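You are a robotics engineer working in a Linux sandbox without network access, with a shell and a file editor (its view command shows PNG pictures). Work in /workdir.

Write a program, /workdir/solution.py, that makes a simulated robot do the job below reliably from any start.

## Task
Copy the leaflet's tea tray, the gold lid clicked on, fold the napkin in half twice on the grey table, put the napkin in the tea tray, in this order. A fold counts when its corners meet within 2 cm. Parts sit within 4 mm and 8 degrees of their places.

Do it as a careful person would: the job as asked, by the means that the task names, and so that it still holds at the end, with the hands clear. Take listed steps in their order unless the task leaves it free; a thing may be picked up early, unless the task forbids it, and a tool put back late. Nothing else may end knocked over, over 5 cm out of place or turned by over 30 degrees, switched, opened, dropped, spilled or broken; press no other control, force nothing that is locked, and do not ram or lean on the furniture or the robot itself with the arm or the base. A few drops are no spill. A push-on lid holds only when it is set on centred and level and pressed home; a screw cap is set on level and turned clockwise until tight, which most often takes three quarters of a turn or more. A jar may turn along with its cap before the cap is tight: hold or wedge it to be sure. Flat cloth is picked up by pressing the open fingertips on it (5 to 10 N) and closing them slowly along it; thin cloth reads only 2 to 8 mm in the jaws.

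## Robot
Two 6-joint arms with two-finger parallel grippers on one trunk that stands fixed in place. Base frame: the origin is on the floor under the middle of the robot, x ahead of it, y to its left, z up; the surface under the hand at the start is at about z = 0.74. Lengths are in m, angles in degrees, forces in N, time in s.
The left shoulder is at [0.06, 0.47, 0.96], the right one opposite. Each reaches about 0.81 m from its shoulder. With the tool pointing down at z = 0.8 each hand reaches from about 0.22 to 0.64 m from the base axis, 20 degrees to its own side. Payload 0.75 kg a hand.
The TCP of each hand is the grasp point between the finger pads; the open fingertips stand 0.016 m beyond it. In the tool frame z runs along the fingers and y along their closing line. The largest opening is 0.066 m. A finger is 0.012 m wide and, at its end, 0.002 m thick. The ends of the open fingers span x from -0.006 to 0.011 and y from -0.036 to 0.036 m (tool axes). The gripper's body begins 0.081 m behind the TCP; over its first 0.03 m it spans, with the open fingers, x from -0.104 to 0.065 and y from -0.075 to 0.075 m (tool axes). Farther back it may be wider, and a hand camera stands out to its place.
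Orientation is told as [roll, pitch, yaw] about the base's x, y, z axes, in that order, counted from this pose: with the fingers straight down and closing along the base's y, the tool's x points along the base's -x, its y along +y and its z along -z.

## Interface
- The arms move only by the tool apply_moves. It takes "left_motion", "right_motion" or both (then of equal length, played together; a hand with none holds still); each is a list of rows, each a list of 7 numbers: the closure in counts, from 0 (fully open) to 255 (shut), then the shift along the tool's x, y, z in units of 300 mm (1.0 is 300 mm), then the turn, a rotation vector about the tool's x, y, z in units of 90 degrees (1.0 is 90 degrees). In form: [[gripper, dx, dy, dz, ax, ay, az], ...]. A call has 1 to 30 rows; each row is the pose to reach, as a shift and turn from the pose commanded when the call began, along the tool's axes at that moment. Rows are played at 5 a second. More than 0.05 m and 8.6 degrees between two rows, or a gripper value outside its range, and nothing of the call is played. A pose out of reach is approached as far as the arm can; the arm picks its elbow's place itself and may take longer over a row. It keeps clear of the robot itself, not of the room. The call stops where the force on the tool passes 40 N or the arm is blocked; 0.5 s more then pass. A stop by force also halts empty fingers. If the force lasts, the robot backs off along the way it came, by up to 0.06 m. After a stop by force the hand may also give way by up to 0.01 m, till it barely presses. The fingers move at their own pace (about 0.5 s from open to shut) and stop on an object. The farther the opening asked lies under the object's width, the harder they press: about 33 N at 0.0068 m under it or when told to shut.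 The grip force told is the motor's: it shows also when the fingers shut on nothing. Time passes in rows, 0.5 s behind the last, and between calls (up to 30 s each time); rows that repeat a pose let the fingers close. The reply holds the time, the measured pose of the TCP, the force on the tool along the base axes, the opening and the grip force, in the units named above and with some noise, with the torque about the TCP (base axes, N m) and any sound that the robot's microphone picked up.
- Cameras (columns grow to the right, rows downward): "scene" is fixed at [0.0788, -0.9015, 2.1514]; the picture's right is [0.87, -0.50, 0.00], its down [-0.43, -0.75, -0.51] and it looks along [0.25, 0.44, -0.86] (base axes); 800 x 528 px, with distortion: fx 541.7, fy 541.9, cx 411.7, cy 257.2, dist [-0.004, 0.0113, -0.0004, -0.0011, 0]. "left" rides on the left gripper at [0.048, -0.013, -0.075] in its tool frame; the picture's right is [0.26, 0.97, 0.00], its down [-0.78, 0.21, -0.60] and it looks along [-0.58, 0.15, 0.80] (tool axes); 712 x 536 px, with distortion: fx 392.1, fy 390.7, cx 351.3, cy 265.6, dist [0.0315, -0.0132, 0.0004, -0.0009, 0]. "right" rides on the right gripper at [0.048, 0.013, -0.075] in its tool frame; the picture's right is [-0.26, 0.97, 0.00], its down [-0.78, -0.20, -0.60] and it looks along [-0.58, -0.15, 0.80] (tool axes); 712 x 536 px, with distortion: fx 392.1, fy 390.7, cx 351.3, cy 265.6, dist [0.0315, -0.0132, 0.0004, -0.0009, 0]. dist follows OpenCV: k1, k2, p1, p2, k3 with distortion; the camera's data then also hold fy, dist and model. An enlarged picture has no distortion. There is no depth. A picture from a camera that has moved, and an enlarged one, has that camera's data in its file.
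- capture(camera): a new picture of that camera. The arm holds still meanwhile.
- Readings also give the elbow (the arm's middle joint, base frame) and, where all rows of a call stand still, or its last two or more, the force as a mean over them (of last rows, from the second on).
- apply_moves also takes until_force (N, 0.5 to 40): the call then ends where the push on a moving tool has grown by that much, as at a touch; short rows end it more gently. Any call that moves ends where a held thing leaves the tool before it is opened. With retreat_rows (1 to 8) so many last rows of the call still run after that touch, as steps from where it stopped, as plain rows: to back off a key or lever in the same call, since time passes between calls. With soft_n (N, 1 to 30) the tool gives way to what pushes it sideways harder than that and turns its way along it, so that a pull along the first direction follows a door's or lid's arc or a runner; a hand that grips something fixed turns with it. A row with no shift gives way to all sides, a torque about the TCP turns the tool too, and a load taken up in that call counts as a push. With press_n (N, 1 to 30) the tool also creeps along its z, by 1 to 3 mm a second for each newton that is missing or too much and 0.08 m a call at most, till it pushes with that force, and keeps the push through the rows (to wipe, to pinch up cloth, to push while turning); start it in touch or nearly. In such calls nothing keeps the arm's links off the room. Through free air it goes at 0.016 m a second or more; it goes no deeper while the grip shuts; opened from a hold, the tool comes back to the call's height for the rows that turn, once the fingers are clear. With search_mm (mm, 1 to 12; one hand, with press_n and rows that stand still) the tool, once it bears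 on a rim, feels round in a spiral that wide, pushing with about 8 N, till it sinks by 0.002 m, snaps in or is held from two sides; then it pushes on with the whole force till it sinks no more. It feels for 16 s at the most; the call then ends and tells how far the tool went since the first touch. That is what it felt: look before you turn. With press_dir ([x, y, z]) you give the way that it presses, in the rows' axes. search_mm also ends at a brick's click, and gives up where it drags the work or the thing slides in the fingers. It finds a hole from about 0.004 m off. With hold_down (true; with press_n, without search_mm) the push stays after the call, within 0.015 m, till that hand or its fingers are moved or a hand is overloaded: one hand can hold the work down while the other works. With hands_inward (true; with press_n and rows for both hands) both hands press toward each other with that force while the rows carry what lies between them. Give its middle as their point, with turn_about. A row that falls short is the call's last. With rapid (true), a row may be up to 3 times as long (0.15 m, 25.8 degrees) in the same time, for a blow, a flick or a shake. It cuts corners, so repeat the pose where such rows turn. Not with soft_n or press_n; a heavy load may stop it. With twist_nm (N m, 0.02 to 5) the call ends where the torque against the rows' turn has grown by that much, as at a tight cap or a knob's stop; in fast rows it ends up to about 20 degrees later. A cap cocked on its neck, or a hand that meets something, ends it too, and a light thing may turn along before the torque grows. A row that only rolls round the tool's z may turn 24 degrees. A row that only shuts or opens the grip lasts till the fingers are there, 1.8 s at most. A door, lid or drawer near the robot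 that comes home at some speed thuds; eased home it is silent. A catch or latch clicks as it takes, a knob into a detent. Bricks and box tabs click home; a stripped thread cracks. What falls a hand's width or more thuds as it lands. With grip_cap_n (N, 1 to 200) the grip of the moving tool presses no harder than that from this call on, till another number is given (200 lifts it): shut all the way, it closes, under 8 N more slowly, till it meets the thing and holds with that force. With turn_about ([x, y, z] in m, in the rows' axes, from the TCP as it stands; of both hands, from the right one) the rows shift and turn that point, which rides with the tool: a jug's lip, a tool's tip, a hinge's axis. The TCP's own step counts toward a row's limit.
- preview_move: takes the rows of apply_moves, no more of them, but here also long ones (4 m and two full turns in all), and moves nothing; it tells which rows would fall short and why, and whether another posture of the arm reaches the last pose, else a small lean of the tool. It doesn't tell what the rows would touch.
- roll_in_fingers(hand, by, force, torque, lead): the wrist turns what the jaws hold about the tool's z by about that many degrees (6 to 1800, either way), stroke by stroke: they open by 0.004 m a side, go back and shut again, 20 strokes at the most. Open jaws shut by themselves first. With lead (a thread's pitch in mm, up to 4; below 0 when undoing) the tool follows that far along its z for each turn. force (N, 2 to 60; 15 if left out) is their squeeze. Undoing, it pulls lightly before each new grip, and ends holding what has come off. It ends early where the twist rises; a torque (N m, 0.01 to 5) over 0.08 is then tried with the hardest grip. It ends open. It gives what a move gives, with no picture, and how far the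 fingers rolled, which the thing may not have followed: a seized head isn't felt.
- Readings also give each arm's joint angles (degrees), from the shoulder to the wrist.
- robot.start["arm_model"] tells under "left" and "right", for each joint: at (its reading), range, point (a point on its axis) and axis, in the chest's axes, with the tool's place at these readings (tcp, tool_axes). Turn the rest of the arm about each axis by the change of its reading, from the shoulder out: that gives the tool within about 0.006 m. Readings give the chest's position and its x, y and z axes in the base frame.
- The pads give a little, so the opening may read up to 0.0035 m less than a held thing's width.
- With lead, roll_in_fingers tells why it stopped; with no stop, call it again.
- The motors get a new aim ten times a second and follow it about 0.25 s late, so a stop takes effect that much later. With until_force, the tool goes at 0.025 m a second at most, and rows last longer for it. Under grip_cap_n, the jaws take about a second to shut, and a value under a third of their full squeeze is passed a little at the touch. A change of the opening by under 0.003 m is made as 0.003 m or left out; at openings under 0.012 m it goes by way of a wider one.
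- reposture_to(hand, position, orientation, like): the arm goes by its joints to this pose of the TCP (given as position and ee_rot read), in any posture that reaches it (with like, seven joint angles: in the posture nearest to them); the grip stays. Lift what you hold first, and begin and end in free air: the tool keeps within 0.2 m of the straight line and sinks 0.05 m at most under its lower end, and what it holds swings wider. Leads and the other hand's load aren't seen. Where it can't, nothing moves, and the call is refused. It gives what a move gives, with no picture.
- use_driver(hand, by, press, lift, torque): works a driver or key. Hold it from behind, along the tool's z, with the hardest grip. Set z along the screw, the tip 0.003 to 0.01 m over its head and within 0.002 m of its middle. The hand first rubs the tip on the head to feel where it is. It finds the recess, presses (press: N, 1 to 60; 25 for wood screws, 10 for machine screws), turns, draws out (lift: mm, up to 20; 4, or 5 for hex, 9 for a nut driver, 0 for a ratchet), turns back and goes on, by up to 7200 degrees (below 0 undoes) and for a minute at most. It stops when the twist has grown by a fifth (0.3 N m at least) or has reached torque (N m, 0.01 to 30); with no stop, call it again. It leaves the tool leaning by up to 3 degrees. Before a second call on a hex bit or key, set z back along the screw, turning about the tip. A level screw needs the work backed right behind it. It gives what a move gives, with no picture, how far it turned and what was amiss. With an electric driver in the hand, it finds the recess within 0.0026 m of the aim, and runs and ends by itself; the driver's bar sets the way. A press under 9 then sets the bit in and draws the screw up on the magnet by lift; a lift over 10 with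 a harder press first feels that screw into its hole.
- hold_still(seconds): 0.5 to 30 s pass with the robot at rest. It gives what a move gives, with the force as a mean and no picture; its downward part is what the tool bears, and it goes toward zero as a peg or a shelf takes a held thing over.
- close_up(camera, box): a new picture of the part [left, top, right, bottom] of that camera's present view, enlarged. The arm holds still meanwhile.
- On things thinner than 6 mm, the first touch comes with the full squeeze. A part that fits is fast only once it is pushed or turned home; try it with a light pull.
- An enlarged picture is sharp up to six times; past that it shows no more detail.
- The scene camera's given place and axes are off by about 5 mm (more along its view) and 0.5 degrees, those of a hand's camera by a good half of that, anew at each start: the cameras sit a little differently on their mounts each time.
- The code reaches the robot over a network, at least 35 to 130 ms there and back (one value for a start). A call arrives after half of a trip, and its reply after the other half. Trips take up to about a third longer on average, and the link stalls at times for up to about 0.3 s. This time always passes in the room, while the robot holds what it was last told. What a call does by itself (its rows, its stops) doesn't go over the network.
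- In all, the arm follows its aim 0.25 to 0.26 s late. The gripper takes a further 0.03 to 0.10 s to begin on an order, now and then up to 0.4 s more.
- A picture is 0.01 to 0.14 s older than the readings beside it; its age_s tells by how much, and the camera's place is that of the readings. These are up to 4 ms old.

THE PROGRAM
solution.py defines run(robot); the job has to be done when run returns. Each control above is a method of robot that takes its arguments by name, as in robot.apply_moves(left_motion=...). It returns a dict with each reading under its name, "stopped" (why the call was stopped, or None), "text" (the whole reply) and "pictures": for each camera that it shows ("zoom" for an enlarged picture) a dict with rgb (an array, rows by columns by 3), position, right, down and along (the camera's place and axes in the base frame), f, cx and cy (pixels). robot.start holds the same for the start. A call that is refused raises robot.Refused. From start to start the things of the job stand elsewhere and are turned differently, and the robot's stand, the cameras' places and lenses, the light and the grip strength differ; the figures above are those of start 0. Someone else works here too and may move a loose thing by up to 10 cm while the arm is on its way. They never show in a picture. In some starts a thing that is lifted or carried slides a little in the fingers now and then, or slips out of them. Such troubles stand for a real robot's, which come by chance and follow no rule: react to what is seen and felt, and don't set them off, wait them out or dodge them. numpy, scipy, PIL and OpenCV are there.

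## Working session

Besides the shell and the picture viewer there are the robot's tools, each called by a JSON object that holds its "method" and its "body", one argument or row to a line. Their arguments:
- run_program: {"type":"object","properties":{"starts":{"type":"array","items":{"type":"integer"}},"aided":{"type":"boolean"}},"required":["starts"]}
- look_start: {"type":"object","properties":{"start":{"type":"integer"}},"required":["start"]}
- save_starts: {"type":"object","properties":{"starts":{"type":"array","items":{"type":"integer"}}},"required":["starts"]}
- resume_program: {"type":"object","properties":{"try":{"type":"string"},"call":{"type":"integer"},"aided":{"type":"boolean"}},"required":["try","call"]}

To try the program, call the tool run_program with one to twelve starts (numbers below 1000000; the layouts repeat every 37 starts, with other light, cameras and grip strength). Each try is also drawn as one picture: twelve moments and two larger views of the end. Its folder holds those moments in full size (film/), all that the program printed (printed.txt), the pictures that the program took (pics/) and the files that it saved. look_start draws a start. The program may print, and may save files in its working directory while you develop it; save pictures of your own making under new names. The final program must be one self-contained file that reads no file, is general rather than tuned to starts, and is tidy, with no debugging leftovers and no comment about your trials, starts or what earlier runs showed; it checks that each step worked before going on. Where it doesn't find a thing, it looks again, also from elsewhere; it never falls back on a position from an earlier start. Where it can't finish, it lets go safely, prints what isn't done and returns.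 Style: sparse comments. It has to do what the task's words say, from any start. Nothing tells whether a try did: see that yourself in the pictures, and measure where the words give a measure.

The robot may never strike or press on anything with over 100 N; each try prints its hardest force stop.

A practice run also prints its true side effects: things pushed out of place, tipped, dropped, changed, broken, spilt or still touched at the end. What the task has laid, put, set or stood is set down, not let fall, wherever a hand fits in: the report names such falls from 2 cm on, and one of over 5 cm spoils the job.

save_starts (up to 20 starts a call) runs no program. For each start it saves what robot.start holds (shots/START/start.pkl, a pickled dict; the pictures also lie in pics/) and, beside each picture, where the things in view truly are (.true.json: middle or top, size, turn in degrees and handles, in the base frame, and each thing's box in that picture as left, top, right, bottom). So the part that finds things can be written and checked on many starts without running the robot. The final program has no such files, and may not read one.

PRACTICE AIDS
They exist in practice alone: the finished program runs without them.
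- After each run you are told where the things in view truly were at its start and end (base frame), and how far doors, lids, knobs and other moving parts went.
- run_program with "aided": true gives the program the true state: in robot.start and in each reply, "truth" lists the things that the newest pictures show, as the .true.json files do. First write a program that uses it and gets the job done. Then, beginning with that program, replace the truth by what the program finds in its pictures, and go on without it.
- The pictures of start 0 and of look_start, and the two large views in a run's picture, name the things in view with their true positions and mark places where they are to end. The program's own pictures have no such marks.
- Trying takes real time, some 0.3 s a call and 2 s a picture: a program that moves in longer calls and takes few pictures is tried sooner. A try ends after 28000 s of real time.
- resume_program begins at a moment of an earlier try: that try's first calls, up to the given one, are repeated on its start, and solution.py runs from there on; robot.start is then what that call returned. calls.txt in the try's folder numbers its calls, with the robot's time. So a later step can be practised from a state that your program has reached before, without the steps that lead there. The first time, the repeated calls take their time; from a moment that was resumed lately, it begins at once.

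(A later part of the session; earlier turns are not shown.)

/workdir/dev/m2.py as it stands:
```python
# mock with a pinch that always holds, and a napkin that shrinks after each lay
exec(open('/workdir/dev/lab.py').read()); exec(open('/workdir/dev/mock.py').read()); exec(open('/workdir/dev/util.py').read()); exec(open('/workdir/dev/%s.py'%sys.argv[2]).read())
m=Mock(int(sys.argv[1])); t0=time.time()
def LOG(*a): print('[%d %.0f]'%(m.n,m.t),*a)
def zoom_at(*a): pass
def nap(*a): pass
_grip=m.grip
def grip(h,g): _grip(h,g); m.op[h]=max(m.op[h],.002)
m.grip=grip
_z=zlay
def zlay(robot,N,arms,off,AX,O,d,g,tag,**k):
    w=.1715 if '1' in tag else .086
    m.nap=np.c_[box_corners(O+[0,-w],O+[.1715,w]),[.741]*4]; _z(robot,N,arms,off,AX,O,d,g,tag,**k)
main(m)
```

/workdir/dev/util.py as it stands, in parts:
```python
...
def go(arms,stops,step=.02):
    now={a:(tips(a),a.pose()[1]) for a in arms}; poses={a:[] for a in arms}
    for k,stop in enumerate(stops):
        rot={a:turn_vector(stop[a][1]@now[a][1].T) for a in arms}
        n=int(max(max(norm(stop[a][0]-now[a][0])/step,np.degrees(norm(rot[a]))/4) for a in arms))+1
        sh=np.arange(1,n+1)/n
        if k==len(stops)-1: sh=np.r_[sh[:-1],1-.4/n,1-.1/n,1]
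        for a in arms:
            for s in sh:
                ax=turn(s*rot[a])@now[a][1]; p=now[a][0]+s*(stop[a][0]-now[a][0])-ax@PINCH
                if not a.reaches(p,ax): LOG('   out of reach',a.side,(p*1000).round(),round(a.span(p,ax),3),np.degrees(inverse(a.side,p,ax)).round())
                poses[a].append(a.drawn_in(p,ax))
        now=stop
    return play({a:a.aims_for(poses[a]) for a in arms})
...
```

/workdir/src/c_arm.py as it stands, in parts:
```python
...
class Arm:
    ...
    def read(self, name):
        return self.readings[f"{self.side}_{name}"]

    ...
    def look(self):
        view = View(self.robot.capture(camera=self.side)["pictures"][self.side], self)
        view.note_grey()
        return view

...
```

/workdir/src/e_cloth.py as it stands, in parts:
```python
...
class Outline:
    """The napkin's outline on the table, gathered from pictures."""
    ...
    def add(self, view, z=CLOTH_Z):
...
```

```bash
cd /workdir && cat dev/mock.py dev/rec.py dev/lab.py dev/mk.sh dev/pk.py dev/t_tray.py
```

```text
class Mock:
    class Refused(Exception): pass
    COL={CUP:((165,205,180),(70,88,78)),POT:((225,225,220),(75,72,68)),CADDY:((170,50,45),(62,51,38)),GOLD_LID:((150,120,45),(180,145,62)),POT_LID:((225,225,222),(232,232,230)),STRAINER:((172,168,170),(120,118,121))}
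    def __init__(s,n,hook=None):
        d=pickle.load(open(f'/workdir/shots/{n}/start.pkl','rb')); s.rng=np.random.default_rng(n); s.t=0; s.hook=hook; s.n=0
        s.arm={h:Arm(None,d,h) for h in('left','right')}; s.q={h:a.joints() for h,a in s.arm.items()}; s.cmd={h:forward(h,q+joint_slack(q)[0]) for h,q in s.q.items()}
        s.bias={h:s.rng.normal(size=6)*np.radians([.3,.3,.3,1.5,1.5,1.5]) for h in s.q}; s.op={h:.066 for h in s.q}; s.held={h:None for h in s.q}; s.parts=[]
        for t in true_things(n):
            if t['name'] in NAMES: s.parts.append([NAMES[t['name']],at(t['centre'],.74),np.eye(3)])
            if t['name']=='napkin': s.nap=np.array(t['corners'])
            if t['name']=='grey table': s.table=np.array(t['top']); s.tray=at(s.table[:2]+[-.145,-.345],.74)
        if len(s.parts)<7: s.parts.append([next(k for k in PARTS if sum(p[0] is k for p in s.parts)<PARTS.count(k)),np.array([.55,.42,.74]),np.eye(3)])
        s.truth=[dict(name='napkin',corners=s.nap.tolist())]
        s.start=dict(s.reply(),pictures={h:s.pic(h) for h in s.q},truth=s.truth)
    def tool(s,h): return forward(h,s.q[h]+s.bias[h])
    def reply(s,stopped=None):
        r=dict(stopped=stopped,text='',time=s.t)
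        for h,q in s.q.items():
            p,R=forward(h,q); r.update({h+'_position':p.round(4).tolist(),h+'_ee_rot':Rotation.from_matrix(R@DOWN_AXES).as_euler('xyz',degrees=True).round(1).tolist(),h+'_opening':s.op[h],h+'_finger_force':0,h+'_wrist_force':[0,0,0],h+'_joint angles':[0]*7})
        return r
    def floor(s,P):
        k,p,R=P; z=.74; o=p[:2]-s.tray[:2]
        if np.all(abs(o)<TRAY_HALF):
            z=.746 if (np.all(o>BASIN[0]) and np.all(o<BASIN[1])) or min(norm(SOCKETS[:,:2]-o))<.003 else .758
        for Q in s.parts:
            if Q is not P and norm((Q[1]-p)[:2])<.02 and Q[1][2]<p[2]: z=max(z,Q[1][2]+{STRAINER:.028,POT_LID:.068,GOLD_LID:.056}.get(k,.05))
        return z-(body_points(k)@R.T)[:,2].min()
    def go(s,h,pose):
        if s.arm[h].span(*pose)>.6065: print('MOCK out of reach',h,s.n)
        a=inverse(h,*pose); sag,band=joint_slack(s.q[h]); s.q[h]=np.clip(s.q[h],a-sag-band,a-sag+band); s.cmd[h]=pose
        if s.held[h]:
            P,loc=s.held[h]; P[1:]=compose(s.tool(h),loc); dz=s.floor(P)-P[1][2]
            if dz>0: p,R=forward(h,s.q[h]); s.q[h]=inverse(h,p+dz*UP,R); P[1:]=compose(s.tool(h),loc)
        t=s.tool(h); pts=t[0]+hand_points(s.op[h])@t[1].T
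        if pts[:,2].min()<.733: print('MOCK table hit',h,s.n)
        for P in s.parts:
            if not(s.held[h] and s.held[h][0] is P) and P[0].depth(P[1],P[2][:,2],pts).max()>.0015: print('MOCK hit',P[0].name,h,s.n)
    def drop(s,h):
        P=s.held[h][0]; s.held[h]=None; P[2]=axes_about(P[2][:,2]*(abs(P[2][2,2])>.9)*[0,0,1]+P[2][:,2]*[1,1,0]*(abs(P[2][2,2])<=.9)) if 0 else P[2]; P[1][2]=s.floor(P)
    def grip(s,h,g):
        want=.066*(1-g/255); t=s.tool(h)
        if s.held[h]:
            if want>s.op[h]+.002: s.drop(h); s.op[h]=want
            return
        for w in np.arange(s.op[h],want,-.0005):
            pts=t[0]+np.array([(.003,w/2*sg,z) for sg in(1,-1) for z in np.arange(0,.0151,.001)])@t[1].T
            for P in s.parts:
                if P[0].depth(P[1],P[2][:,2],pts).max()>0:
                    loc=relative(t,(P[1],P[2])); c=relative(t,(P[1]+P[2][:,2]*P[0].height/2,P[2]))[0][1]; loc[0][1]-=c; s.held[h]=(P,loc); s.op[h]=w-2*abs(c); return
        s.op[h]=want
    def apply_moves(s,**kw):
        s.n+=1; stop=None
        for h in s.q:
            rows=kw.get(h+'_motion')
            if rows is None: continue
            assert 1<=len(rows)<=30; base=s.cmd[h]; last=base
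            for r in rows:
                assert len(r)==7 and all(type(x) in(float,int) for x in r),r
                pose=compose(base,(np.array(r[1:4])*.3,turn(np.array(r[4:])*np.pi/2))); d=relative(last,pose); last=pose
                if norm(d[0])>.05 or norm(turn_vector(d[1]))>np.radians(8.6): raise s.Refused('row too far')
                s.go(h,pose); s.grip(h,r[0])
                stop=s.hook and s.hook(s,h)
                if stop: break
            s.t+=len(rows)*.2+.6
        return s.reply(stop)
    def reposture_to(s,hand,position,orientation,like):
        s.go(hand,(np.array(position),Rotation.from_euler('xyz',orientation,degrees=True).as_matrix()@DOWN_AXES)); s.t+=1; return s.reply()
    def hold_still(s,seconds): s.t+=seconds; return s.reply()
    def pic(s,h):
        t=s.tool(h); eye,A=compose(t,s.arm[h].camera); im=np.zeros((536,712,3),np.uint8); im[:]=(190,170,160)
        def poly(P,c):
            L=(np.array(P)-eye)@A; out=[]
            for a,b in zip(L,np.roll(L,-1,0)):
                if a[2]>.01: out.append(a)
                if (a[2]>.01)!=(b[2]>.01): out.append(a+(b-a)*(.01-a[2])/(b[2]-a[2]))
            if len(out)>2: L=np.array(out); cv2.fillPoly(im,[np.round((L[:,:2]/L[:,2:]*392+[351,265])*16).astype(np.int32)],tuple(map(float,c)),cv2.LINE_AA,4)
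        box=lambda c,lo,hi,z:np.c_[box_corners(lo,hi)+c[:2],[z]*4]
        a=np.linspace(0,2*np.pi,40,endpoint=False); C=np.c_[np.cos(a),np.sin(a),0*a]
        poly(box(s.table,(-.34,-.59),(.34,.59),.74),(145,150,150)); poly(s.nap,(225,130,60))
        for z in np.arange(.74,.7581,.003): poly(box(s.tray,-TRAY_HALF,TRAY_HALF,z),(235,200,120))
        poly(box(s.tray,*BASIN,.758),(190,150,80))
        for x,y,r in SOCKETS: poly(s.tray+[x,y,.018]+r*C,(170,130,70))
        L=[]
        for k,p,R in s.parts:
            for z in np.r_[np.arange(0,k.height,.001),k.height]:
                if p[2]+z<.758 and abs(p[1]-s.tray[1])<.15 and p[0]>s.tray[0]+.07: continue
                c=np.array(s.COL[k][0])*(1 if z>k.height-.0015 or k is POT_LID else .85)
                if k is CADDY and z>.056: c=(170,170,160)
                L.append((-abs((eye-p)@R[:,2]-z)-10*(eye[2]-p[2]),p+(C*k.radius_at(z)+z*UP)@R.T,c))
            if (eye-p)@R[:,2]>k.height and k is not POT_LID: L.append((-abs((eye-p)@R[:,2]-k.height)+1e-4-10*(eye[2]-p[2]),p+(C*(k.rings[1][0] if k is not GOLD_LID else .025)+k.height*UP)@R.T,s.COL[k][1]))
        for _,P,c in sorted(L,key=lambda l:l[0]): poly(P,c)
        F=np.array([[-1.23,-.1,15],[8.55,-.1,15],[8.55,2.27,15],[15.73,17.03,-20],[21,29,-40],[5,45,-60],[-28.2,7.4,-60]])/1000
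        for sg in(1,-1): poly(t[0]+((F+[0,s.op[h]/2,0])*[1,sg,1])@t[1].T,(45,45,45))
        return dict(rgb=np.clip(cv2.GaussianBlur(im,(0,0),.7)+s.rng.normal(size=im.shape)*1.5,0,255).astype(np.uint8),f=392.,cx=351.,cy=265.)
    def capture(s,camera):
        s.n+=1; p=s.pic(camera); cv2.imwrite('/tmp/mock/%03d.jpg'%s.n,p['rgb'][:,:,::-1]); return dict(stopped=None,text='',pictures={camera:p})


import pickle, traceback
def LOG(*a): print(*a)
class Recorder:
    def __init__(s,robot):
        s.r=robot; s.start=robot.start; s.Refused=robot.Refused; s.last=dict(robot.start); s.log=[]; s.truth=robot.start.get('truth'); s.n=0; s.bench=None
        s.add('start',{},robot.start)
    def add(s,name,kw,r):
        d=dict(r); d['pictures']={c:dict(p,rgb=cv2.imencode('.png',p['rgb'])[1].tobytes()) for c,p in (r.get('pictures') or {}).items()}
        if s.bench: d['arms']={a.side:(a.bias.copy(),a.camera,a.grey,a.held and (a.held.kind.name,a.held.local)) for a in s.bench.arms}
        d['n']=s.n
        s.log.append((name,kw,d,{k:v for k,v in s.last.items() if k not in('pictures','text','truth','arm_model')}))
    def __getattr__(s,name):
        def f(**kw):
            s.n+=1
            r=getattr(s.r,name)(**kw); s.add(name,kw,r)
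            if 'left_position' in r: s.last=r
            if r.get('truth'): s.truth=r['truth']
            if r.get('stopped'): LOG('   call',s.n,'STOPPED',r['stopped'])
            for k in r:
                if 'sound' in k or 'heard' in k: LOG('   call',s.n,k,r[k])
            return r
        return f
    def mark(s,tag,data): s.log.append(('mark',tag,{'data':data},{}))
    def save(s): pickle.dump(s.log,open('log.pkl','wb'))
def run(robot):
    global LOG
    rec=Recorder(robot); out=open('log.txt','w')
    def LOG(*a): print('[%d %.0f]'%(rec.n,rec.last['time']),*a,file=out,flush=True)
    try: main(rec)
    except Exception: LOG(traceback.format_exc()); print(traceback.format_exc()[-600:])
    finally: rec.save()
import pickle,json,glob,time,sys
import numpy as np, cv2
np.set_printoptions(precision=2,suppress=True,linewidth=200)
def LOG(*a): print(*a)
for f in sorted(glob.glob('/workdir/src/[a-e]_*.py')): exec(compile(open(f).read(),f,'exec'))
NAMES={'small tea cup':CUP,'honey pot':POT,'honey pot lid':POT_LID,'tea caddy':CADDY,'caddy lid':GOLD_LID,'tea strainer':STRAINER}
def load(run):
    L=pickle.load(open(run+'/log.pkl','rb'))
    for e in L:
        for p in (e[2].get('pictures') or {}).values():
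            if isinstance(p['rgb'],bytes): p['rgb']=cv2.imdecode(np.frombuffer(p['rgb'],np.uint8),1)
    return L
def true_things(s):
    T={}
    for c in ('scene','right','left'):
        for t in json.load(open(f'/workdir/shots/{s%37}/pics/000_{c}.true.json'))['things']:
            T[(t['name'],tuple(t.get('centre',[0])) if 'cup' in t['name'] else 0)]=t
    return list(T.values())
def draw(v,pts,im=None,col=(0,0,255)):
    if im is None: im=np.ascontiguousarray(v.rgb[:,:,::-1].astype(np.uint8))
    for u in v.project(pts): cv2.circle(im,(int(u[0]*8),int(u[1]*8)),8,col,-1,cv2.LINE_AA,3)
    return im
def sheet(ims,name,cols=3,w=600):
    ims=[cv2.resize(i,(w,int(w*ims[0].shape[0]/ims[0].shape[1])),interpolation=cv2.INTER_AREA) for i in ims]
    while len(ims)%cols: ims.append(ims[0]*0)
    cv2.imwrite(name,np.vstack([np.hstack(ims[i:i+cols]) for i in range(0,len(ims),cols)]),[1,88])
#!/bin/bash
cd /workdir; cat src/[a-e]_*.py dev/rec.py dev/util.py dev/$1.py > solution.py; python -c "import ast;ast.parse(open('solution.py').read())"
import sys,pickle,cv2,numpy as np
# pk.py out cols width crop(x0,y0,x1,y1 or -) run:lo-hi[:cam] ...
out,cols,w,crop=sys.argv[1],int(sys.argv[2]),int(sys.argv[3]),sys.argv[4]; ims=[]
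for spec in sys.argv[5:]:
    p=spec.split(':'); L=pickle.load(open('/workdir/runs/%s/log.pkl'%p[0].replace('_','_start'),'rb'))
    ns=[n for r in p[1].split(',') for n in range(int(r.split('-')[0]),int(r.split('-')[-1])+1)]
    for name,kw,d,l in L:
        if d.get('n') in ns and name in('capture','close_up'):
            for c,pic in d['pictures'].items():
                if len(p)>2 and c[0] not in p[2]: continue
                im=cv2.imdecode(np.frombuffer(pic['rgb'],np.uint8),1)[:,:,::-1]
                if crop!='-' and c!='zoom': x0,y0,x1,y1=map(int,crop.split(',')); im=im[y0:y1,x0:x1]
                h=int(w*.75); s=min(w/im.shape[1],h/im.shape[0]); im=cv2.resize(im,None,fx=s,fy=s,interpolation=cv2.INTER_AREA if s<1 else cv2.INTER_CUBIC)
                t=np.zeros((h,w,3),np.uint8); t[:min(h,im.shape[0]),:min(w,im.shape[1])]=im[:h,:w]; cv2.putText(t,'%s %d %s'%(p[0],d['n'],c[0]),(4,14),0,.45,(255,0,0),1); ims.append(t)
while len(ims)%cols: ims.append(np.zeros_like(ims[0]))
cv2.imwrite(out,np.vstack([np.hstack(ims[i:i+cols]) for i in range(0,len(ims),cols)]),[1,90]); print(len(ims))
def main(robot):
    b=Bench(robot); robot.bench=b
    c=np.array([t for t in robot.truth if t['name']=='napkin'][0]['corners'])[:,:2]
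    b.napkin=c if cross(c[1]-c[0],c[2]-c[1])>0 else c[::-1]
    b.begin(robot.start)
    LOG('bias',np.degrees(b.left.bias).round(1),np.degrees(b.right.bias).round(1),[(t.kind.name,t.place.round(3)[:2].tolist(),len(t.looks)) for t in b.loose])
    b.lay_tray()
```

```bash
cd /workdir && sed -i 's/; _z(robot,N,arms,off,AX,O,d,g,tag,\*\*k)/; return _z(robot,N,arms,off,AX,O,d,g,tag,**k)/' dev/m2.py && mkdir -p /tmp/mock && python dev/m2.py 49 t_u 2>&1 | tail -50
```

```text
[13 21] left sees tray 0.84 449
[23 35] corners [[286.0, -76.0], [622.0, -82.0], [624.0, 260.0], [284.0, 266.0]]
[27 45] corner close [-4.  0.]
[28 45] corner close [-2.  2.]
[33 67] PINCH right e 22 roll 0.0+0 op 50 F 7 | d 68 z 747 roll -0.3 | open 0.002 []
[34 67] PINCH left e 22 roll 0.0+0 op 50 F 7 | d 65 z 750 roll -0.7 | open 0.002 []
[39 87]   low corner right [312. -20.] off [ 2. 56.] unseen True
[40 87]   low corner left [310. 218.] off [  0. -58.] unseen True
[48 116]   unpinched right tips [356.0, -55.0, 751.0] open 0.053000000000000005 F [0, 0, 0] roll -0.1
[49 116]   unpinched left tips [356.0, 258.0, 750.0] open 0.053000000000000005 F [0, 0, 0] roll 0.3
[52 124] corner close [0. 4.]
[53 124] corner close [ 0. -4.]
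[58 147] PINCH right e 22 roll 0.0+0 op 50 F 7 | d 64 z 747 roll -0.5 | open 0.002 []
[59 147] PINCH left e 22 roll 0.0+0 op 50 F 7 | d 63 z 749 roll -0.7 | open 0.002 []
[65 163]   unpinched right tips [356.0, -51.0, 751.0] open 0.053000000000000005 F [0, 0, 0] roll -0.1
[66 163]   unpinched left tips [356.0, 254.0, 750.0] open 0.053000000000000005 F [0, 0, 0] roll 0.2
[69 171] corner close [0. 0.]
[70 171] corner close [0. 0.]
[75 193] PINCH right e 22 roll 0.0+0 op 50 F 14 | d 64 z 747 roll -0.5 | open 0.002 []
[76 193] PINCH left e 22 roll 0.0+0 op 50 F 14 | d 63 z 749 roll -0.7 | open 0.002 []
[82 209]   unpinched right tips [356.0, -51.0, 751.0] open 0.053000000000000005 F [0, 0, 0] roll -0.1
[83 209]   unpinched left tips [356.0, 254.0, 750.0] open 0.053000000000000005 F [0, 0, 0] roll 0.2
[86 217] corner close [0. 0.]
[87 217] corner close [0. 0.]
[92 240] PINCH right e 22 roll 0.0+0 op 60 F 20 | d 78 z 746 roll -0.5 | open 0.002 []
[93 240] PINCH left e 22 roll 0.0+0 op 60 F 20 | d 73 z 749 roll -0.7 | open 0.002 []
[99 256]   unpinched right tips [361.0, -50.0, 752.0] open 0.063 F [0, 0, 0] roll -0.1
[100 256]   unpinched left tips [361.0, 254.0, 750.0] open 0.063 F [0, 0, 0] roll 0.4
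[103 264] corner close [0. 0.]
[104 264] corner close [0. 0.]
```

```bash
cd /workdir && cat src/b_see.py src/d_job.py | sed -n 252,522p
```

```text
        gy, gx = np.gradient(np.log(colours + 40), axis=(0, 1))
        energy = (gx ** 2 + gy ** 2).sum(2) + 0.025 ** 2
        fields = [cv2.GaussianBlur(f / energy * shown, (0, 0), blur / cell) for f in ((gy ** 2 - gx ** 2).sum(2), -2 * (gx * gy).sum(2))]
        half, scores = int(border / cell) + 1, []
        for outline, tangents in outlines:
            columns, rows = (np.round(outline[:, :2] / cell).astype(int) + half).T
            angles, score = 2 * np.arctan2(tangents[:, 1], tangents[:, 0]), 0
            for field, weights in zip(fields, (np.cos(angles), np.sin(angles))):
                kernel = np.zeros((2 * half + 1, 2 * half + 1), np.float32)
                np.add.at(kernel, (rows, columns), weights / len(outline))
                score = score + cv2.filter2D(field.astype(np.float32), -1, kernel, borderType=cv2.BORDER_CONSTANT)
            scores.append(score * np.all((points[..., :2] >= low) & (points[..., :2] <= high), 2))
        best = np.max(scores, 0)
        peaks = np.argwhere((best > 0.08) & (best >= cv2.dilate(best, np.ones((13, 13), np.uint8))))
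        peaks = sorted(map(tuple, peaks), key=lambda peak: -best[peak])[:count]
        return [(points[peak], np.argmax([score[peak] for score in scores])) for peak in peaks]

    def likely_parts(self, kind, low, high, count):
        a = np.linspace(0, 2 * np.pi, 120, endpoint=False)
        radius, height, _ = kind.rings[0]
        rings = [(np.c_[np.cos(a), np.sin(a)] * radius * scale, np.c_[-np.sin(a), np.cos(a)]) for scale in (0.88, 0.94, 1, 1.06)]
        return [p - height * UP for p, _ in self.likely_places(rings, TABLE_Z + height, low, high, 0.0015, 0.001, count)]

    def note_grey(self):
        """Keeps the table's colour, as this camera shows it."""
        _, colours, shown = self.from_above(TABLE_Z, (0.31, -0.42), (0.66, 0.52), 0.004)
        colours = colours[shown & (np.ptp(colours, axis=2) < 0.3 * colours.max(2)) & (colours.min(2) > 60)]
        if len(colours) > 900:
            self.arm.greys.append(np.median(colours, 0))
            self.arm.grey = np.median(self.arm.greys, 0)

    def colours_on(self, fit, radii, height):
        a, r = (g.ravel()[:, None] for g in np.meshgrid(np.linspace(0, 6.1, 30), radii))
        pixels = self.project(fit.place + r * (np.cos(a) * fit.axes[:, 0] + np.sin(a) * fit.axes[:, 1]) + height * fit.axis)
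        pixels = pixels[self.shows(pixels)]
        return self.sample(pixels) if len(pixels) else np.zeros((1, 3))

    def looks(self, kind, fit):
        """The top's log red/green, blue/green and brightness against the table, and its darkest tenth against its rim."""
        radius, height, _ = kind.rings[0]
        top, rim = self.colours_on(fit, radius * np.linspace(0.15, 0.7, 5), height), self.colours_on(fit, [radius - 0.0014], height)
        red, green, blue = np.log((np.median(top, 0) + 5) / (self.arm.grey + 5))
        return np.array([red - green, blue - green, green, np.log((np.percentile(top.mean(1), 10) + 5) / (np.median(rim.mean(1)) + 5))])

    def resembles(self, kind, fit):
        looks = self.looks(kind, fit)
        return bool(np.all((looks > kind.looks[:, 0]) & (looks < kind.looks[:, 1])))

    def find_parts(self, kinds, low, high, doubt, things=()):
        """The upright parts within an area, best first; doubt is how far the camera's tilt may be off."""
        found = []
        for kind in kinds:
            for place in self.likely_parts(kind, low, high, 3 + int(9 * norm(np.subtract(high, low)))):
                if self.resembles_roughly(kind, place):
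                    depth = 0.003 + 0.7 * doubt * norm(place - self.eye)
                    fit = self.fit_part(kind, place, UP, [0.004, 0.004, depth, doubt, doubt, 0], things)
                    fit.kind, fit.score = kind, fit.share + 0.0008 * fit.count - 0.02 * ((fit.place[2] - TABLE_Z) / depth) ** 2
                    if fit.share > 0.48 and fit.score > 0.55 and fit.in_view > 0.55 and self.resembles(kind, fit):
                        found.append(fit)
        kept = []
        for fit in sorted(found, key=lambda fit: -fit.score):
            top = fit.place + fit.kind.rings[0][1] * fit.axis
            if all(norm(np.cross(unit(top - self.eye), other.place + other.kind.rings[0][1] * other.axis - self.eye)) > 0.025 for other in kept):
                kept.append(fit)
        return kept

    def resembles_roughly(self, kind, place):
        looks = self.looks(kind, Fit(place, np.eye(3)))[:2]
        return np.all((looks > kind.looks[:2, 0] - 0.1) & (looks < kind.looks[:2, 1] + 0.1))

    def find_tray(self, doubt):
        yaws = np.radians(np.arange(-24, 25, 6))
        outlines = [tray_edges(np.zeros(3), about_z(yaw), UP) for yaw in yaws]
        spread = [0.008, 0.008, 0.3 * doubt, doubt, doubt, 0.04]
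        fits = [self.fit_tray(at(place, TABLE_Z), about_z(yaws[i]), spread)
                for place, i in self.likely_places(outlines, TABLE_Z + TRAY_HEIGHT, (0.3, -0.7), (0.7, 0), 0.003, 0.005, 5)]
        return max(fits, key=lambda fit: (fit.share - 0.4) * fit.count, default=None)


class Thing:
    """A part or the tray at one resting place, with every look that the hands have had at it there."""

    def __init__(self, kind, z=TABLE_Z):
        self.kind, self.z, self.looks = kind, z, []
        self.mark = np.array([0, 0, kind.rings[0][1] if kind else TRAY_HEIGHT])
        self.place, self.axes, self.axis = np.zeros(3), np.eye(3), UP

    def seen(self, view, fit):
        self.looks.append((view.arm, view.joints, relative(view.tool, (fit.place + fit.axes @ self.mark, fit.axes))))
        self.place, self.axes, self.axis = fit.place, fit.axes, fit.axis

    def last_seen(self):
        """Its pose by the last look alone: right for that hand, near where it looked from."""
        arm, joints, local = self.looks[-1]
        place, axes = compose(forward(arm.side, joints + arm.bias), local)
        return place - (axes @ self.mark if self.kind is None else self.mark), axes


def calibrate(arms, things):
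    """Finds the joints' offsets with which all looks at each thing agree and put it level at its known height."""
    things = [thing for thing in things if thing.looks]
    for sweep in range(4):
        size = 12 + 3 * len(things)
        normal, pull = np.diag([1 / BIAS_SPREAD ** 2] * 12 + [1e-3] * (size - 12)), np.zeros(size)
        pull[:12] = -np.concatenate([arm.bias for arm in arms]) / BIAS_SPREAD ** 2
        for k, thing in enumerate(things):
            yaw = np.arctan2(thing.axes[1, 0], thing.axes[0, 0])
            for arm, joints, local in thing.looks:
                tool = forward(arm.side, joints + arm.bias)
                (place, axes), (eye, _) = compose(tool, local), compose(tool, arm.camera)
                points, pivots = joint_axes(arm.side, joints + arm.bias)
                slopes, first = np.zeros((6, size)), 6 * arms.index(arm)
                slopes[:, first:first + 6] = np.c_[np.cross(pivots, place - points), pivots].T
                slopes[[0, 1, 5], 12 + 3 * k + np.arange(3)] = -1
                miss = np.r_[place - at(thing.place, thing.z + thing.mark[2]), turn_vector(axes @ about_z(-yaw))]
                distance, ray = norm(place - eye), unit(place - eye)
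                across = 0.001 + 0.005 * distance
                weights = np.zeros((6, 6))
                weights[:3, :3] = np.linalg.inv(across ** 2 * np.eye(3) + np.outer(ray, ray) * (0.05 * distance ** 2) ** 2 * bool(thing.kind))
                weights[3:, 3:] = np.eye(3) / 0.007 ** 2 * (thing.kind is None)
                weights /= 1 + (miss @ weights @ miss / 12 if sweep else 0)
                normal += slopes.T @ weights @ slopes
                pull -= slopes.T @ weights @ miss
        change = np.linalg.solve(normal, pull)
        for i, arm in enumerate(arms):
            arm.bias = arm.bias + change[6 * i:6 * i + 6]
        for thing, (x, y, yaw) in zip(things, change[12:].reshape(-1, 3)):
            thing.place, thing.axis = at(thing.place[:2] + [x, y], thing.z), UP
            thing.axes = about_z(np.arctan2(thing.axes[1, 0], thing.axes[0, 0]) + yaw)


PINCH = np.array([0.0035, 0.0, 0.015])
PARTS_AREA = (0.2, 0.0), (0.84, 0.66)


def clearance(points, things):
    """The least distance from points to the things, taken as cylinders."""
    least = 1.0
    for thing in things:
        offsets = points - thing.place
        z = offsets @ thing.axis
        out = np.sqrt(np.maximum((offsets ** 2).sum(-1) - z ** 2, 0)) - thing.kind.radius
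        up = np.maximum(z - thing.kind.height, -z)
        least = min(least, np.where((out > 0) & (up > 0), np.hypot(out, up), np.maximum(out, up)).min())
    return least


class Held:
    """A part in the fingers, with its pose in the tool frame."""

    def __init__(self, kind, local):
        self.kind, self.local = kind, local

    def seen_from(self, tool):
        fit = Fit(*compose(tool, self.local))
        fit.kind = self.kind
        return fit

    def tool_for(self, place, axis, axes):
        """The tool's pose, as near the given axes as can be, that stands the part on a place."""
        axes = swing(axes @ self.local[1][:, 2], axis) @ axes
        return place - axes @ self.local[0], axes


class Bench:
    """The two arms and what they know of the table."""

    def __init__(self, robot):
        readings = dict(robot.start)
        self.left, self.right = self.arms = [Arm(robot, readings, side) for side in ("left", "right")]
        self.tray = Thing(None)
        self.loose, self.placed, self.landmarks = [], [], [self.tray]

    def calibrate(self):
        calibrate(self.arms, self.landmarks)

    def doubt(self, arm):
        """How far the tilt of the arm's camera may be off."""
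        count = sum(1 if thing.kind else 3 for thing in self.landmarks for look in thing.looks if look[0] is arm)
        return 0.05 if count < 8 else 0.02

    def obstacles(self, but=None):
        return [thing for thing in self.loose + self.placed if thing is not but]

    def route(self, arm, goal, margin=0.014):
        """The lowest way to a pose, up, across and down, that keeps the hand and its load off everything."""
        start, points = arm.pose(), hand_points(FULL_OPENING if arm.held is None else arm.read("opening"))
        if arm.held:
            points = np.vstack([points, arm.held.local[0] + body_points(arm.held.kind) @ arm.held.local[1].T])
        across = np.cross(unit(at(goal[0] - start[0], 0)), UP)
        middle = turn(turn_vector(goal[1] @ start[1].T) / 2) @ start[1]
        for lift in np.arange(0, 0.2, 0.015):
            for aside in (0, 0.05, -0.05, 0.1, -0.1):
                lows = [TABLE_Z + TRAY_HEIGHT * (p[1] < -0.1) + 0.012 - (points @ axes.T)[:, 2].min() + lift for p, axes in (start, goal)]
                ends = [(at(p, max(p[2], *lows)), axes) for p, axes in (start, goal)]
                stops = [ends[0]] + [((ends[0][0] + ends[1][0]) / 2 + aside * across, middle)] * bool(aside) + [ends[1]]
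                poses = arm.line(stops[1:], 0.02, stops[0])
                if all(arm.reaches(*pose) and pose[0][0] > 0.23 for pose in poses):
                    if clearance(np.vstack([p + points @ axes.T for p, axes in poses[1:-1] or poses]), self.obstacles()) > margin:
                        return stops[int(norm(ends[0][0] - start[0]) < 0.002):] + [goal] * bool(norm(ends[1][0] - goal[0]) > 1e-6)
        return None

    def travel(self, arm, goal):
        stops = self.route(arm, goal) or self.route(arm, goal, 0.002)
        if stops is None:
            stops = [(at(arm.pose()[0], max(arm.pose()[0][2], 0.95)), arm.pose()[1]), self.rest_pose(arm, 0.97),
                     (at(goal[0], max(goal[0][2], 0.95)), goal[1]), goal]
        reply = arm.move(*stops)
        self.check_hold(arm)
        if reply["stopped"]:
            raise Trouble(f"the {arm.side} arm was stopped on its way: {reply['stopped']}")

    def check_hold(self, arm):
        if arm.held and arm.read("opening") < arm.held.kind.width * 0.6 - 0.004:
            name, arm.held = arm.held.kind.name, None
            raise Trouble(f"the {name} slipped out")

    @staticmethod
    def rest_pose(arm, z=0.95):
        return np.array([0.42, 0.33 * arm.outward, z]), hand_axes(-20 * arm.outward)

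    def park(self, arm):
        if arm.pose()[0][1] * arm.outward < 0.25:
            self.travel(arm, self.rest_pose(arm))

    @staticmethod
    def view_pose(arm, point, distance, swivel=0):
        """A pose from which the point shows clear of the fingers, from as straight above as the arm can."""
        ray = unit(np.array([0.002, 0, 0.06]) - arm.camera[0])
        for lean in range(-18, 50, 4):
            axes = hand_axes(arm.bearing(point) + swivel, lean)
            place = point - axes @ (arm.camera[0] + distance * ray)
            if arm.reaches(place, axes, 0.01) and place[0] > 0.24:
                return place, axes
        return None

    def notice(self, view, low, high):
        """Enters the loose parts that a picture shows within an area."""
        doubt = self.doubt(view.arm)
        wanted = list(PARTS)
        for thing in self.placed + [view.arm.held] * bool(view.arm.held):
            wanted.remove(thing.kind)
        seen = []
        for fit in view.find_parts(dict.fromkeys(wanted), low, high, doubt, self.placed):
            if any(norm((fit.place - thing.place)[:2]) < 0.035 for thing in self.placed):
                continue
            same = [thing for thing in self.loose if thing.kind is fit.kind and thing not in seen]
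            same.sort(key=lambda thing: norm((thing.place - fit.place)[:2]))
            known = same and any(look[0] is view.arm for look in same[0].looks)
            if same and norm((same[0].place - fit.place)[:2]) < (0.004 + 1.6 * doubt * norm(fit.place - view.eye) + 0.015 * (not known)):
                thing = same[0]
            else:
                if same and len(same) + sum(thing.kind is fit.kind for thing in seen) >= wanted.count(fit.kind):
                    self.loose.remove(same[0])
                thing = Thing(fit.kind)
                self.loose.append(thing)
                self.landmarks.append(thing)
            thing.seen(view, fit)
            seen.append(thing)
        self.calibrate()
        return seen

    def search(self, arm, low, high, found, distance=0.36):
        """Looks over an area, from the pose that shows most that is unseen, till found() or all is seen."""
        cells = np.array([(x, y, TABLE_Z + 0.02) for x in np.arange(low[0], high[0], 0.025) for y in np.arange(low[1], high[1], 0.025)])
        need = np.ones(len(cells))
        poses = [self.view_pose(arm, cell, distance, swivel) for cell in cells[::11] for swivel in (-35, 0, 35)]
        poses = [pose for pose in poses if pose]
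        view = arm.look() if not hasattr(arm, "view") else arm.view
        arm.view = view
        room = cv2.distanceTransform(view.clear.astype(np.uint8), cv2.DIST_L2, 3)
```

```bash
cd /workdir && python - <<'E'
s=open('dev/util.py').read()
s=s.replace("""    low={}
    for a in arms:
        s=np.sign(off[a]); want=base[a]+s*side*n
        o=Outline(N.bench); o.add(a.look()); near""","""    low={}
    for a in arms:
        s=np.sign(off[a]); want=base[a]+s*side*n
        o=Outline(N.bench); o.add(arms[a is arms[0]].look()); near""")
open('dev/util.py','w').write(s)
E
python dev/m2.py 49 t_u 2>&1 | sed -n 1,10p; dev/mk.sh t_u
```

```text
[13 21] left sees tray 0.84 449
[23 35] corners [[286.0, -76.0], [622.0, -82.0], [624.0, 260.0], [284.0, 266.0]]
[27 45] corner close [-4.  0.]
[28 45] corner close [-2.  2.]
[33 67] PINCH right e 22 roll 0.0+0 op 50 F 7 | d 68 z 747 roll -0.3 | open 0.002 []
[34 67] PINCH left e 22 roll 0.0+0 op 50 F 7 | d 65 z 750 roll -0.7 | open 0.002 []
[39 87]   low corner right [310. -76.] off [0. 0.] unseen False
[40 87]   low corner left [310. 276.] off [0. 0.] unseen False
[48 116]   unpinched right tips [356.0, -55.0, 751.0] open 0.053000000000000005 F [0, 0, 0] roll -0.1
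[49 116]   unpinched left tips [356.0, 258.0, 750.0] open 0.053000000000000005 F [0, 0, 0] roll 0.3
```

{"method": "run_program", "body": {
  "starts": [49,86,123,160,197,234,271,12],
  "aided": true
}}

```text
start 49: the program ran to its end; ended at 188 s after 135 calls; force stops 0; side effects: none; picture: runs/018_start49/film.png
truly, at the start (base frame, m): small tea cup middle [0.302, 0.528, 0.767], turned -171.0 degrees; small tea cup middle [0.642, 0.343, 0.767], turned 64.0 degrees; honey pot middle [0.728, 0.306, 0.777], turned -121.0 degrees; honey pot lid middle [0.284, 0.393, 0.754], turned 155.0 degrees; tea caddy middle [0.428, 0.483, 0.773], turned 168.0 degrees; tea strainer middle [0.464, 0.576, 0.754], turned -94.0 degrees; caddy lid middle [0.5, 0.399, 0.748], turned -68.0 degrees; napkin middle [0.458, 0.088, 0.74], its own corners [[0.283, 0.267, 0.741], [0.283, -0.077, 0.741], [0.624, -0.084, 0.741], [0.625, 0.26, 0.741]], 100% lying open; grey table top [0.585, 0.06, 0.74], turned -90.0 degrees; tea tray top [0.396, -0.285, 0.746], turned -90.0 degrees; tea tray middle [0.44, -0.285, 0.749], turned -90.0 degrees
truly, at the end (base frame, m): small tea cup middle [0.302, 0.528, 0.767], turned -171.0 degrees; small tea cup middle [0.642, 0.343, 0.767], turned 64.0 degrees; honey pot middle [0.728, 0.306, 0.777], turned -121.0 degrees; tea caddy middle [0.428, 0.483, 0.773], turned 168.0 degrees; tea strainer middle [0.464, 0.576, 0.754], turned -94.0 degrees; caddy lid middle [0.5, 0.399, 0.748], turned -68.0 degrees; napkin middle [0.361, 0.099, 0.744], its own corners [[0.34, 0.264, 0.751], [0.338, -0.059, 0.742], [0.247, -0.042, 0.741], [0.296, 0.28, 0.741]], 48% lying open; grey table top [0.585, 0.06, 0.74], turned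 -90.0 degrees; tea tray top [0.396, -0.285, 0.746], turned -90.0 degrees; tea tray middle [0.44, -0.285, 0.749], turned -90.0 degrees; tea tray leaflet middle [0.783, -0.22, 0.873], turned -79.0 degrees

start 86: the program ran to its end; ended at 197 s after 139 calls; force stops 0; side effects: none; picture: runs/018_start86/film.png
truly, at the start (base frame, m): small tea cup middle [0.302, 0.528, 0.767], turned -171.0 degrees; small tea cup middle [0.642, 0.343, 0.767], turned 64.0 degrees; honey pot middle [0.728, 0.306, 0.777], turned -121.0 degrees; honey pot lid middle [0.284, 0.393, 0.754], turned 155.0 degrees; tea caddy middle [0.428, 0.484, 0.773], turned 168.0 degrees; tea strainer middle [0.464, 0.576, 0.754], turned -94.0 degrees; caddy lid middle [0.5, 0.4, 0.748], turned -68.0 degrees; napkin middle [0.458, 0.088, 0.74], its own corners [[0.283, 0.267, 0.741], [0.283, -0.076, 0.741], [0.624, -0.083, 0.741], [0.624, 0.26, 0.741]], 100% lying open; grey table top [0.585, 0.06, 0.74], turned -90.0 degrees; tea tray top [0.397, -0.285, 0.746], turned -90.0 degrees; tea tray middle [0.44, -0.285, 0.749], turned -90.0 degrees
truly, at the end (base frame, m): small tea cup middle [0.302, 0.528, 0.767], turned -171.0 degrees; small tea cup middle [0.642, 0.343, 0.767], turned 64.0 degrees; honey pot middle [0.728, 0.306, 0.777], turned -121.0 degrees; honey pot lid middle [0.284, 0.393, 0.754], turned 155.0 degrees; tea caddy middle [0.428, 0.484, 0.773], turned 168.0 degrees; tea strainer middle [0.464, 0.576, 0.754], turned -94.0 degrees; caddy lid middle [0.5, 0.4, 0.748], turned -68.0 degrees; napkin middle [0.359, 0.077, 0.749], its own corners [[0.292, 0.242, 0.741], [0.344, -0.027, 0.741], [0.401, -0.08, 0.741], [0.287, 0.22, 0.741]], 31%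 lying open; grey table top [0.585, 0.06, 0.74], turned -90.0 degrees; tea tray top [0.397, -0.285, 0.746], turned -90.0 degrees; tea tray middle [0.44, -0.285, 0.749], turned -90.0 degrees; tea tray leaflet middle [0.783, -0.22, 0.873], turned -79.0 degrees

start 123: the program ran to its end; ended at 184 s after 133 calls; force stops 0; side effects: none; picture: runs/018_start123/film.png
truly, at the start (base frame, m): small tea cup middle [0.302, 0.528, 0.767], turned -171.0 degrees; small tea cup middle [0.642, 0.343, 0.767], turned 64.0 degrees; honey pot middle [0.728, 0.306, 0.777], turned -121.0 degrees; honey pot lid middle [0.284, 0.393, 0.754], turned 155.0 degrees; tea caddy middle [0.428, 0.483, 0.773], turned 168.0 degrees; tea strainer middle [0.464, 0.576, 0.754], turned -94.0 degrees; caddy lid middle [0.5, 0.399, 0.748], turned -68.0 degrees; napkin middle [0.458, 0.088, 0.74], its own corners [[0.283, 0.267, 0.741], [0.283, -0.077, 0.741], [0.624, -0.084, 0.741], [0.625, 0.26, 0.741]], 100% lying open; grey table top [0.585, 0.06, 0.74], turned -90.0 degrees; tea tray top [0.396, -0.285, 0.746], turned -90.0 degrees; tea tray middle [0.44, -0.285, 0.749], turned -90.0 degrees
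truly, at the end (base frame, m): small tea cup middle [0.302, 0.528, 0.767], turned -171.0 degrees; small tea cup middle [0.642, 0.343, 0.767], turned 64.0 degrees; honey pot middle [0.728, 0.306, 0.777], turned -121.0 degrees; honey pot lid middle [0.284, 0.393, 0.754], turned 155.0 degrees; tea caddy middle [0.428, 0.483, 0.773], turned 168.0 degrees; tea strainer middle [0.464, 0.576, 0.754], turned -94.0 degrees; caddy lid middle [0.5, 0.399, 0.748], turned -68.0 degrees; napkin middle [0.352, 0.088, 0.744], its own corners [[0.332, 0.261, 0.746], [0.306, -0.065, 0.742], [0.249, -0.072, 0.741], [0.294, 0.247, 0.741]], 53% lying open; grey table top [0.585, 0.06, 0.74], turned -90.0 degrees; tea tray top [0.396, -0.285, 0.746], turned -90.0 degrees; tea tray middle [0.44, -0.285, 0.749], turned -90.0 degrees; tea tray leaflet middle [0.783, -0.22, 0.873], turned -79.0 degrees

start 160: the program ran to its end; ended at 181 s after 129 calls; force stops 0; side effects: tea napkin is still touched; picture: runs/018_start160/film.png
truly, at the start (base frame, m): small tea cup middle [0.302, 0.528, 0.767], turned -171.0 degrees; small tea cup middle [0.642, 0.343, 0.767], turned 64.0 degrees; honey pot middle [0.728, 0.306, 0.777], turned -121.0 degrees; honey pot lid middle [0.284, 0.393, 0.754], turned 155.0 degrees; tea caddy middle [0.428, 0.484, 0.773], turned 168.0 degrees; tea strainer middle [0.464, 0.576, 0.754], turned -94.0 degrees; caddy lid middle [0.5, 0.4, 0.748], turned -68.0 degrees; napkin middle [0.458, 0.088, 0.74], its own corners [[0.283, 0.267, 0.741], [0.283, -0.076, 0.741], [0.624, -0.083, 0.741], [0.624, 0.26, 0.741]], 100% lying open; grey table top [0.585, 0.06, 0.74], turned -90.0 degrees; tea tray top [0.397, -0.285, 0.746],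 turned -90.0 degrees; tea tray middle [0.44, -0.285, 0.749], turned -90.0 degrees
truly, at the end (base frame, m): small tea cup middle [0.302, 0.528, 0.767], turned -171.0 degrees; small tea cup middle [0.642, 0.343, 0.767], turned 64.0 degrees; honey pot middle [0.728, 0.306, 0.777], turned -121.0 degrees; honey pot lid middle [0.284, 0.393, 0.754], turned 155.0 degrees; tea caddy middle [0.428, 0.484, 0.773], turned 168.0 degrees; tea strainer middle [0.464, 0.576, 0.754], turned -94.0 degrees; caddy lid middle [0.5, 0.4, 0.748], turned -68.0 degrees; napkin middle [0.374, 0.184, 0.753], its own corners [[0.399, 0.249, 0.75], [0.279, 0.235, 0.741], [0.456, 0.094, 0.741], [0.329, 0.187, 0.757]], 29% lying open; grey table top [0.585, 0.06, 0.74], turned -90.0 degrees; tea tray top [0.397, -0.285, 0.746], turned -90.0 degrees; tea tray middle [0.44, -0.285, 0.749], turned -90.0 degrees; tea tray leaflet middle [0.783, -0.22, 0.873], turned -79.0 degrees
force,still=5,rows=10)
    ~~~~~~~^^^^^^^^^^^^^^^^^^^^^^^^^^^^^^^^^^^^^^^^^^^^
  File "solution.py", line 1280, in squeeze
    r=arms[0].note(robot.apply_moves(**R,press_n=force,press_dir=pd))
                   ~~~~~~~~~~~~~~~~~^^^^^^^^^^^^^^^^^^^^^^^^^^^^^^^^
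  File "solution.py", line 1176, in f
    r=getattr(s.r,name)(**kw); s.add(name,kw,r)
    return self._answer()
           ~~~~~~~~~~~~^^
Refused: -11.590909090909081 is not a number from 0 to 255

start 197: the program ran to its end; ended at 184 s after 133 calls; force stops 0; side effects: none; picture: runs/018_start197/film.png
truly, at the start (base frame, m): small tea cup middle [0.302, 0.528, 0.767], turned -171.0 degrees; small tea cup middle [0.642, 0.343, 0.767], turned 64.0 degrees; honey pot middle [0.728, 0.306, 0.777], turned -121.0 degrees; honey pot lid middle [0.284, 0.393, 0.754], turned 155.0 degrees; tea caddy middle [0.428, 0.484, 0.773], turned 168.0 degrees; tea strainer middle [0.464, 0.576, 0.754], turned -94.0 degrees; caddy lid middle [0.5, 0.4, 0.748], turned -68.0 degrees; napkin middle [0.458, 0.088, 0.74], its own corners [[0.283, 0.267, 0.741], [0.283, -0.076, 0.741], [0.624, -0.083, 0.741], [0.624, 0.26, 0.741]], 100% lying open; grey table top [0.585, 0.06, 0.74], turned -90.0 degrees; tea tray top [0.397, -0.285, 0.746], turned -90.0 degrees; tea tray middle [0.44, -0.285, 0.749], turned -90.0 degrees
truly, at the end (base frame, m): small tea cup middle [0.302, 0.528, 0.767], turned -171.0 degrees; small tea cup middle [0.642, 0.343, 0.767], turned 64.0 degrees; honey pot middle [0.728, 0.306, 0.777], turned -121.0 degrees; honey pot lid middle [0.284, 0.393, 0.754], turned 155.0 degrees; tea caddy middle [0.428, 0.484, 0.773], turned 168.0 degrees; tea strainer middle [0.464, 0.576, 0.754], turned -94.0 degrees; caddy lid middle [0.5, 0.4, 0.748], turned -68.0 degrees; napkin middle [0.363, 0.075, 0.745], its own corners [[0.329, 0.253, 0.741], [0.297, -0.072, 0.746], [0.303, -0.077, 0.741], [0.288, 0.243, 0.743]], 45% lying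 open; grey table top [0.585, 0.06, 0.74], turned -90.0 degrees; tea tray top [0.397, -0.285, 0.746], turned -90.0 degrees; tea tray middle [0.44, -0.285, 0.749], turned -90.0 degrees; tea tray leaflet middle [0.783, -0.22, 0.873], turned -79.0 degrees

start 234: the program ran to its end; ended at 176 s after 133 calls; force stops 0; side effects: none; picture: runs/018_start234/film.png
truly, at the start (base frame, m): small tea cup middle [0.302, 0.528, 0.767], turned -171.0 degrees; small tea cup middle [0.642, 0.343, 0.767], turned 64.0 degrees; honey pot middle [0.728, 0.306, 0.777], turned -121.0 degrees; honey pot lid middle [0.284, 0.393, 0.754], turned 155.0 degrees; tea caddy middle [0.428, 0.483, 0.773], turned 168.0 degrees; tea strainer middle [0.464, 0.576, 0.754], turned -94.0 degrees; caddy lid middle [0.5, 0.399, 0.748], turned -68.0 degrees; napkin middle [0.458, 0.088, 0.74], its own corners [[0.283, 0.267, 0.741], [0.283, -0.077, 0.741], [0.624, -0.084, 0.741], [0.625, 0.26, 0.741]], 100% lying open; grey table top [0.585, 0.06, 0.74], turned -90.0 degrees; tea tray top [0.396, -0.285, 0.746], turned -90.0 degrees; tea tray middle [0.44, -0.285, 0.749], turned -90.0 degrees
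truly, at the end (base frame, m): small tea cup middle [0.302, 0.528, 0.767], turned -171.0 degrees; small tea cup middle [0.642, 0.343, 0.767], turned 64.0 degrees; honey pot middle [0.728, 0.306, 0.777], turned -121.0 degrees; honey pot lid middle [0.284, 0.393, 0.754], turned 155.0 degrees; tea caddy middle [0.428, 0.483, 0.773], turned 168.0 degrees; caddy lid middle [0.5, 0.399, 0.748], turned -68.0 degrees; napkin middle [0.387, 0.092, 0.748], its own corners [[0.296, 0.238, 0.748], [0.421, -0.052, 0.76], [0.338, -0.089, 0.741], [0.309, 0.206, 0.741]], 36% lying open; grey table top [0.585, 0.06, 0.74], turned -90.0 degrees; tea tray top [0.396, -0.285, 0.746], turned -90.0 degrees; tea tray middle [0.44, -0.285, 0.749], turned -90.0 degrees; tea tray leaflet middle [0.783, -0.22, 0.873], turned -79.0 degrees

start 271: the program ran to its end; ended at 185 s after 138 calls; force stops 3, the hardest at 42 N; side effects: none; picture: runs/018_start271/film.png
truly, at the start (base frame, m): small tea cup middle [0.302, 0.528, 0.767], turned -171.0 degrees; small tea cup middle [0.642, 0.343, 0.767], turned 64.0 degrees; honey pot middle [0.728, 0.306, 0.777], turned -121.0 degrees; honey pot lid middle [0.284, 0.393, 0.754], turned 155.0 degrees; tea caddy middle [0.428, 0.483, 0.773], turned 168.0 degrees; tea strainer middle [0.464, 0.576, 0.754], turned -94.0 degrees; caddy lid middle [0.5, 0.399, 0.748], turned -68.0 degrees; napkin middle [0.458, 0.088, 0.74], its own corners [[0.283, 0.267, 0.741], [0.283, -0.077, 0.741], [0.624, -0.084, 0.741], [0.625, 0.26, 0.741]], 100% lying open; grey table top [0.585, 0.06, 0.74], turned -90.0 degrees; tea tray top [0.396, -0.285, 0.746], turned -90.0 degrees; tea tray middle [0.44, -0.285, 0.749], turned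 -90.0 degrees
truly, at the end (base frame, m): small tea cup middle [0.302, 0.528, 0.767], turned -171.0 degrees; small tea cup middle [0.642, 0.343, 0.767], turned 64.0 degrees; honey pot middle [0.728, 0.306, 0.777], turned -121.0 degrees; honey pot lid middle [0.284, 0.393, 0.754], turned 155.0 degrees; tea caddy middle [0.428, 0.483, 0.773], turned 168.0 degrees; tea strainer middle [0.464, 0.576, 0.754], turned -94.0 degrees; caddy lid middle [0.5, 0.399, 0.748], turned -68.0 degrees; napkin middle [0.359, 0.095, 0.744], its own corners [[0.28, 0.253, 0.741], [0.368, -0.065, 0.745], [0.326, -0.087, 0.753], [0.226, 0.215, 0.738]], 49% lying open; grey table top [0.585, 0.06, 0.74], turned -90.0 degrees; tea tray top [0.396, -0.285, 0.746], turned -90.0 degrees; tea tray middle [0.44, -0.285, 0.749], turned -90.0 degrees; tea tray leaflet middle [0.783, -0.22, 0.873], turned -79.0 degrees

start 12: the program ran to its end; ended at 190 s after 135 calls; force stops 0; side effects: none; picture: runs/018_start12/film.png
truly, at the start (base frame, m): small tea cup middle [0.302, 0.528, 0.767], turned -171.0 degrees; small tea cup middle [0.642, 0.343, 0.767], turned 64.0 degrees; honey pot middle [0.728, 0.306, 0.777], turned -121.0 degrees; honey pot lid middle [0.284, 0.393, 0.754], turned 155.0 degrees; tea caddy middle [0.428, 0.483, 0.773], turned 168.0 degrees; tea strainer middle [0.464, 0.576, 0.754], turned -94.0 degrees; caddy lid middle [0.5, 0.399, 0.748], turned -68.0 degrees; napkin middle [0.458, 0.088, 0.74], its own corners [[0.283, 0.267, 0.741], [0.283, -0.077, 0.741], [0.624, -0.084, 0.741], [0.625, 0.26, 0.741]], 100% lying open; grey table top [0.585, 0.06, 0.74], turned -90.0 degrees; tea tray top [0.396, -0.285, 0.746], turned -90.0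 degrees; tea tray middle [0.44, -0.285, 0.749], turned -90.0 degrees
truly, at the end (base frame, m): small tea cup middle [0.302, 0.528, 0.767], turned -171.0 degrees; small tea cup middle [0.642, 0.343, 0.767], turned 64.0 degrees; honey pot middle [0.728, 0.306, 0.777], turned -121.0 degrees; honey pot lid middle [0.284, 0.393, 0.754], turned 155.0 degrees; tea caddy middle [0.428, 0.483, 0.773], turned 168.0 degrees; tea strainer middle [0.464, 0.576, 0.754], turned -94.0 degrees; caddy lid middle [0.5, 0.399, 0.748], turned -68.0 degrees; napkin middle [0.349, 0.062, 0.747], its own corners [[0.323, 0.243, 0.754], [0.298, -0.061, 0.75], [0.336, -0.102, 0.747], [0.227, 0.189, 0.738]], 42% lying open; grey table top [0.585, 0.06, 0.74], turned -90.0 degrees; tea tray top [0.396, -0.285, 0.746], turned -90.0 degrees; tea tray middle [0.44, -0.285, 0.749], turned -90.0 degrees; tea tray leaflet middle [0.783, -0.22, 0.873], turned -79.0 degrees
```

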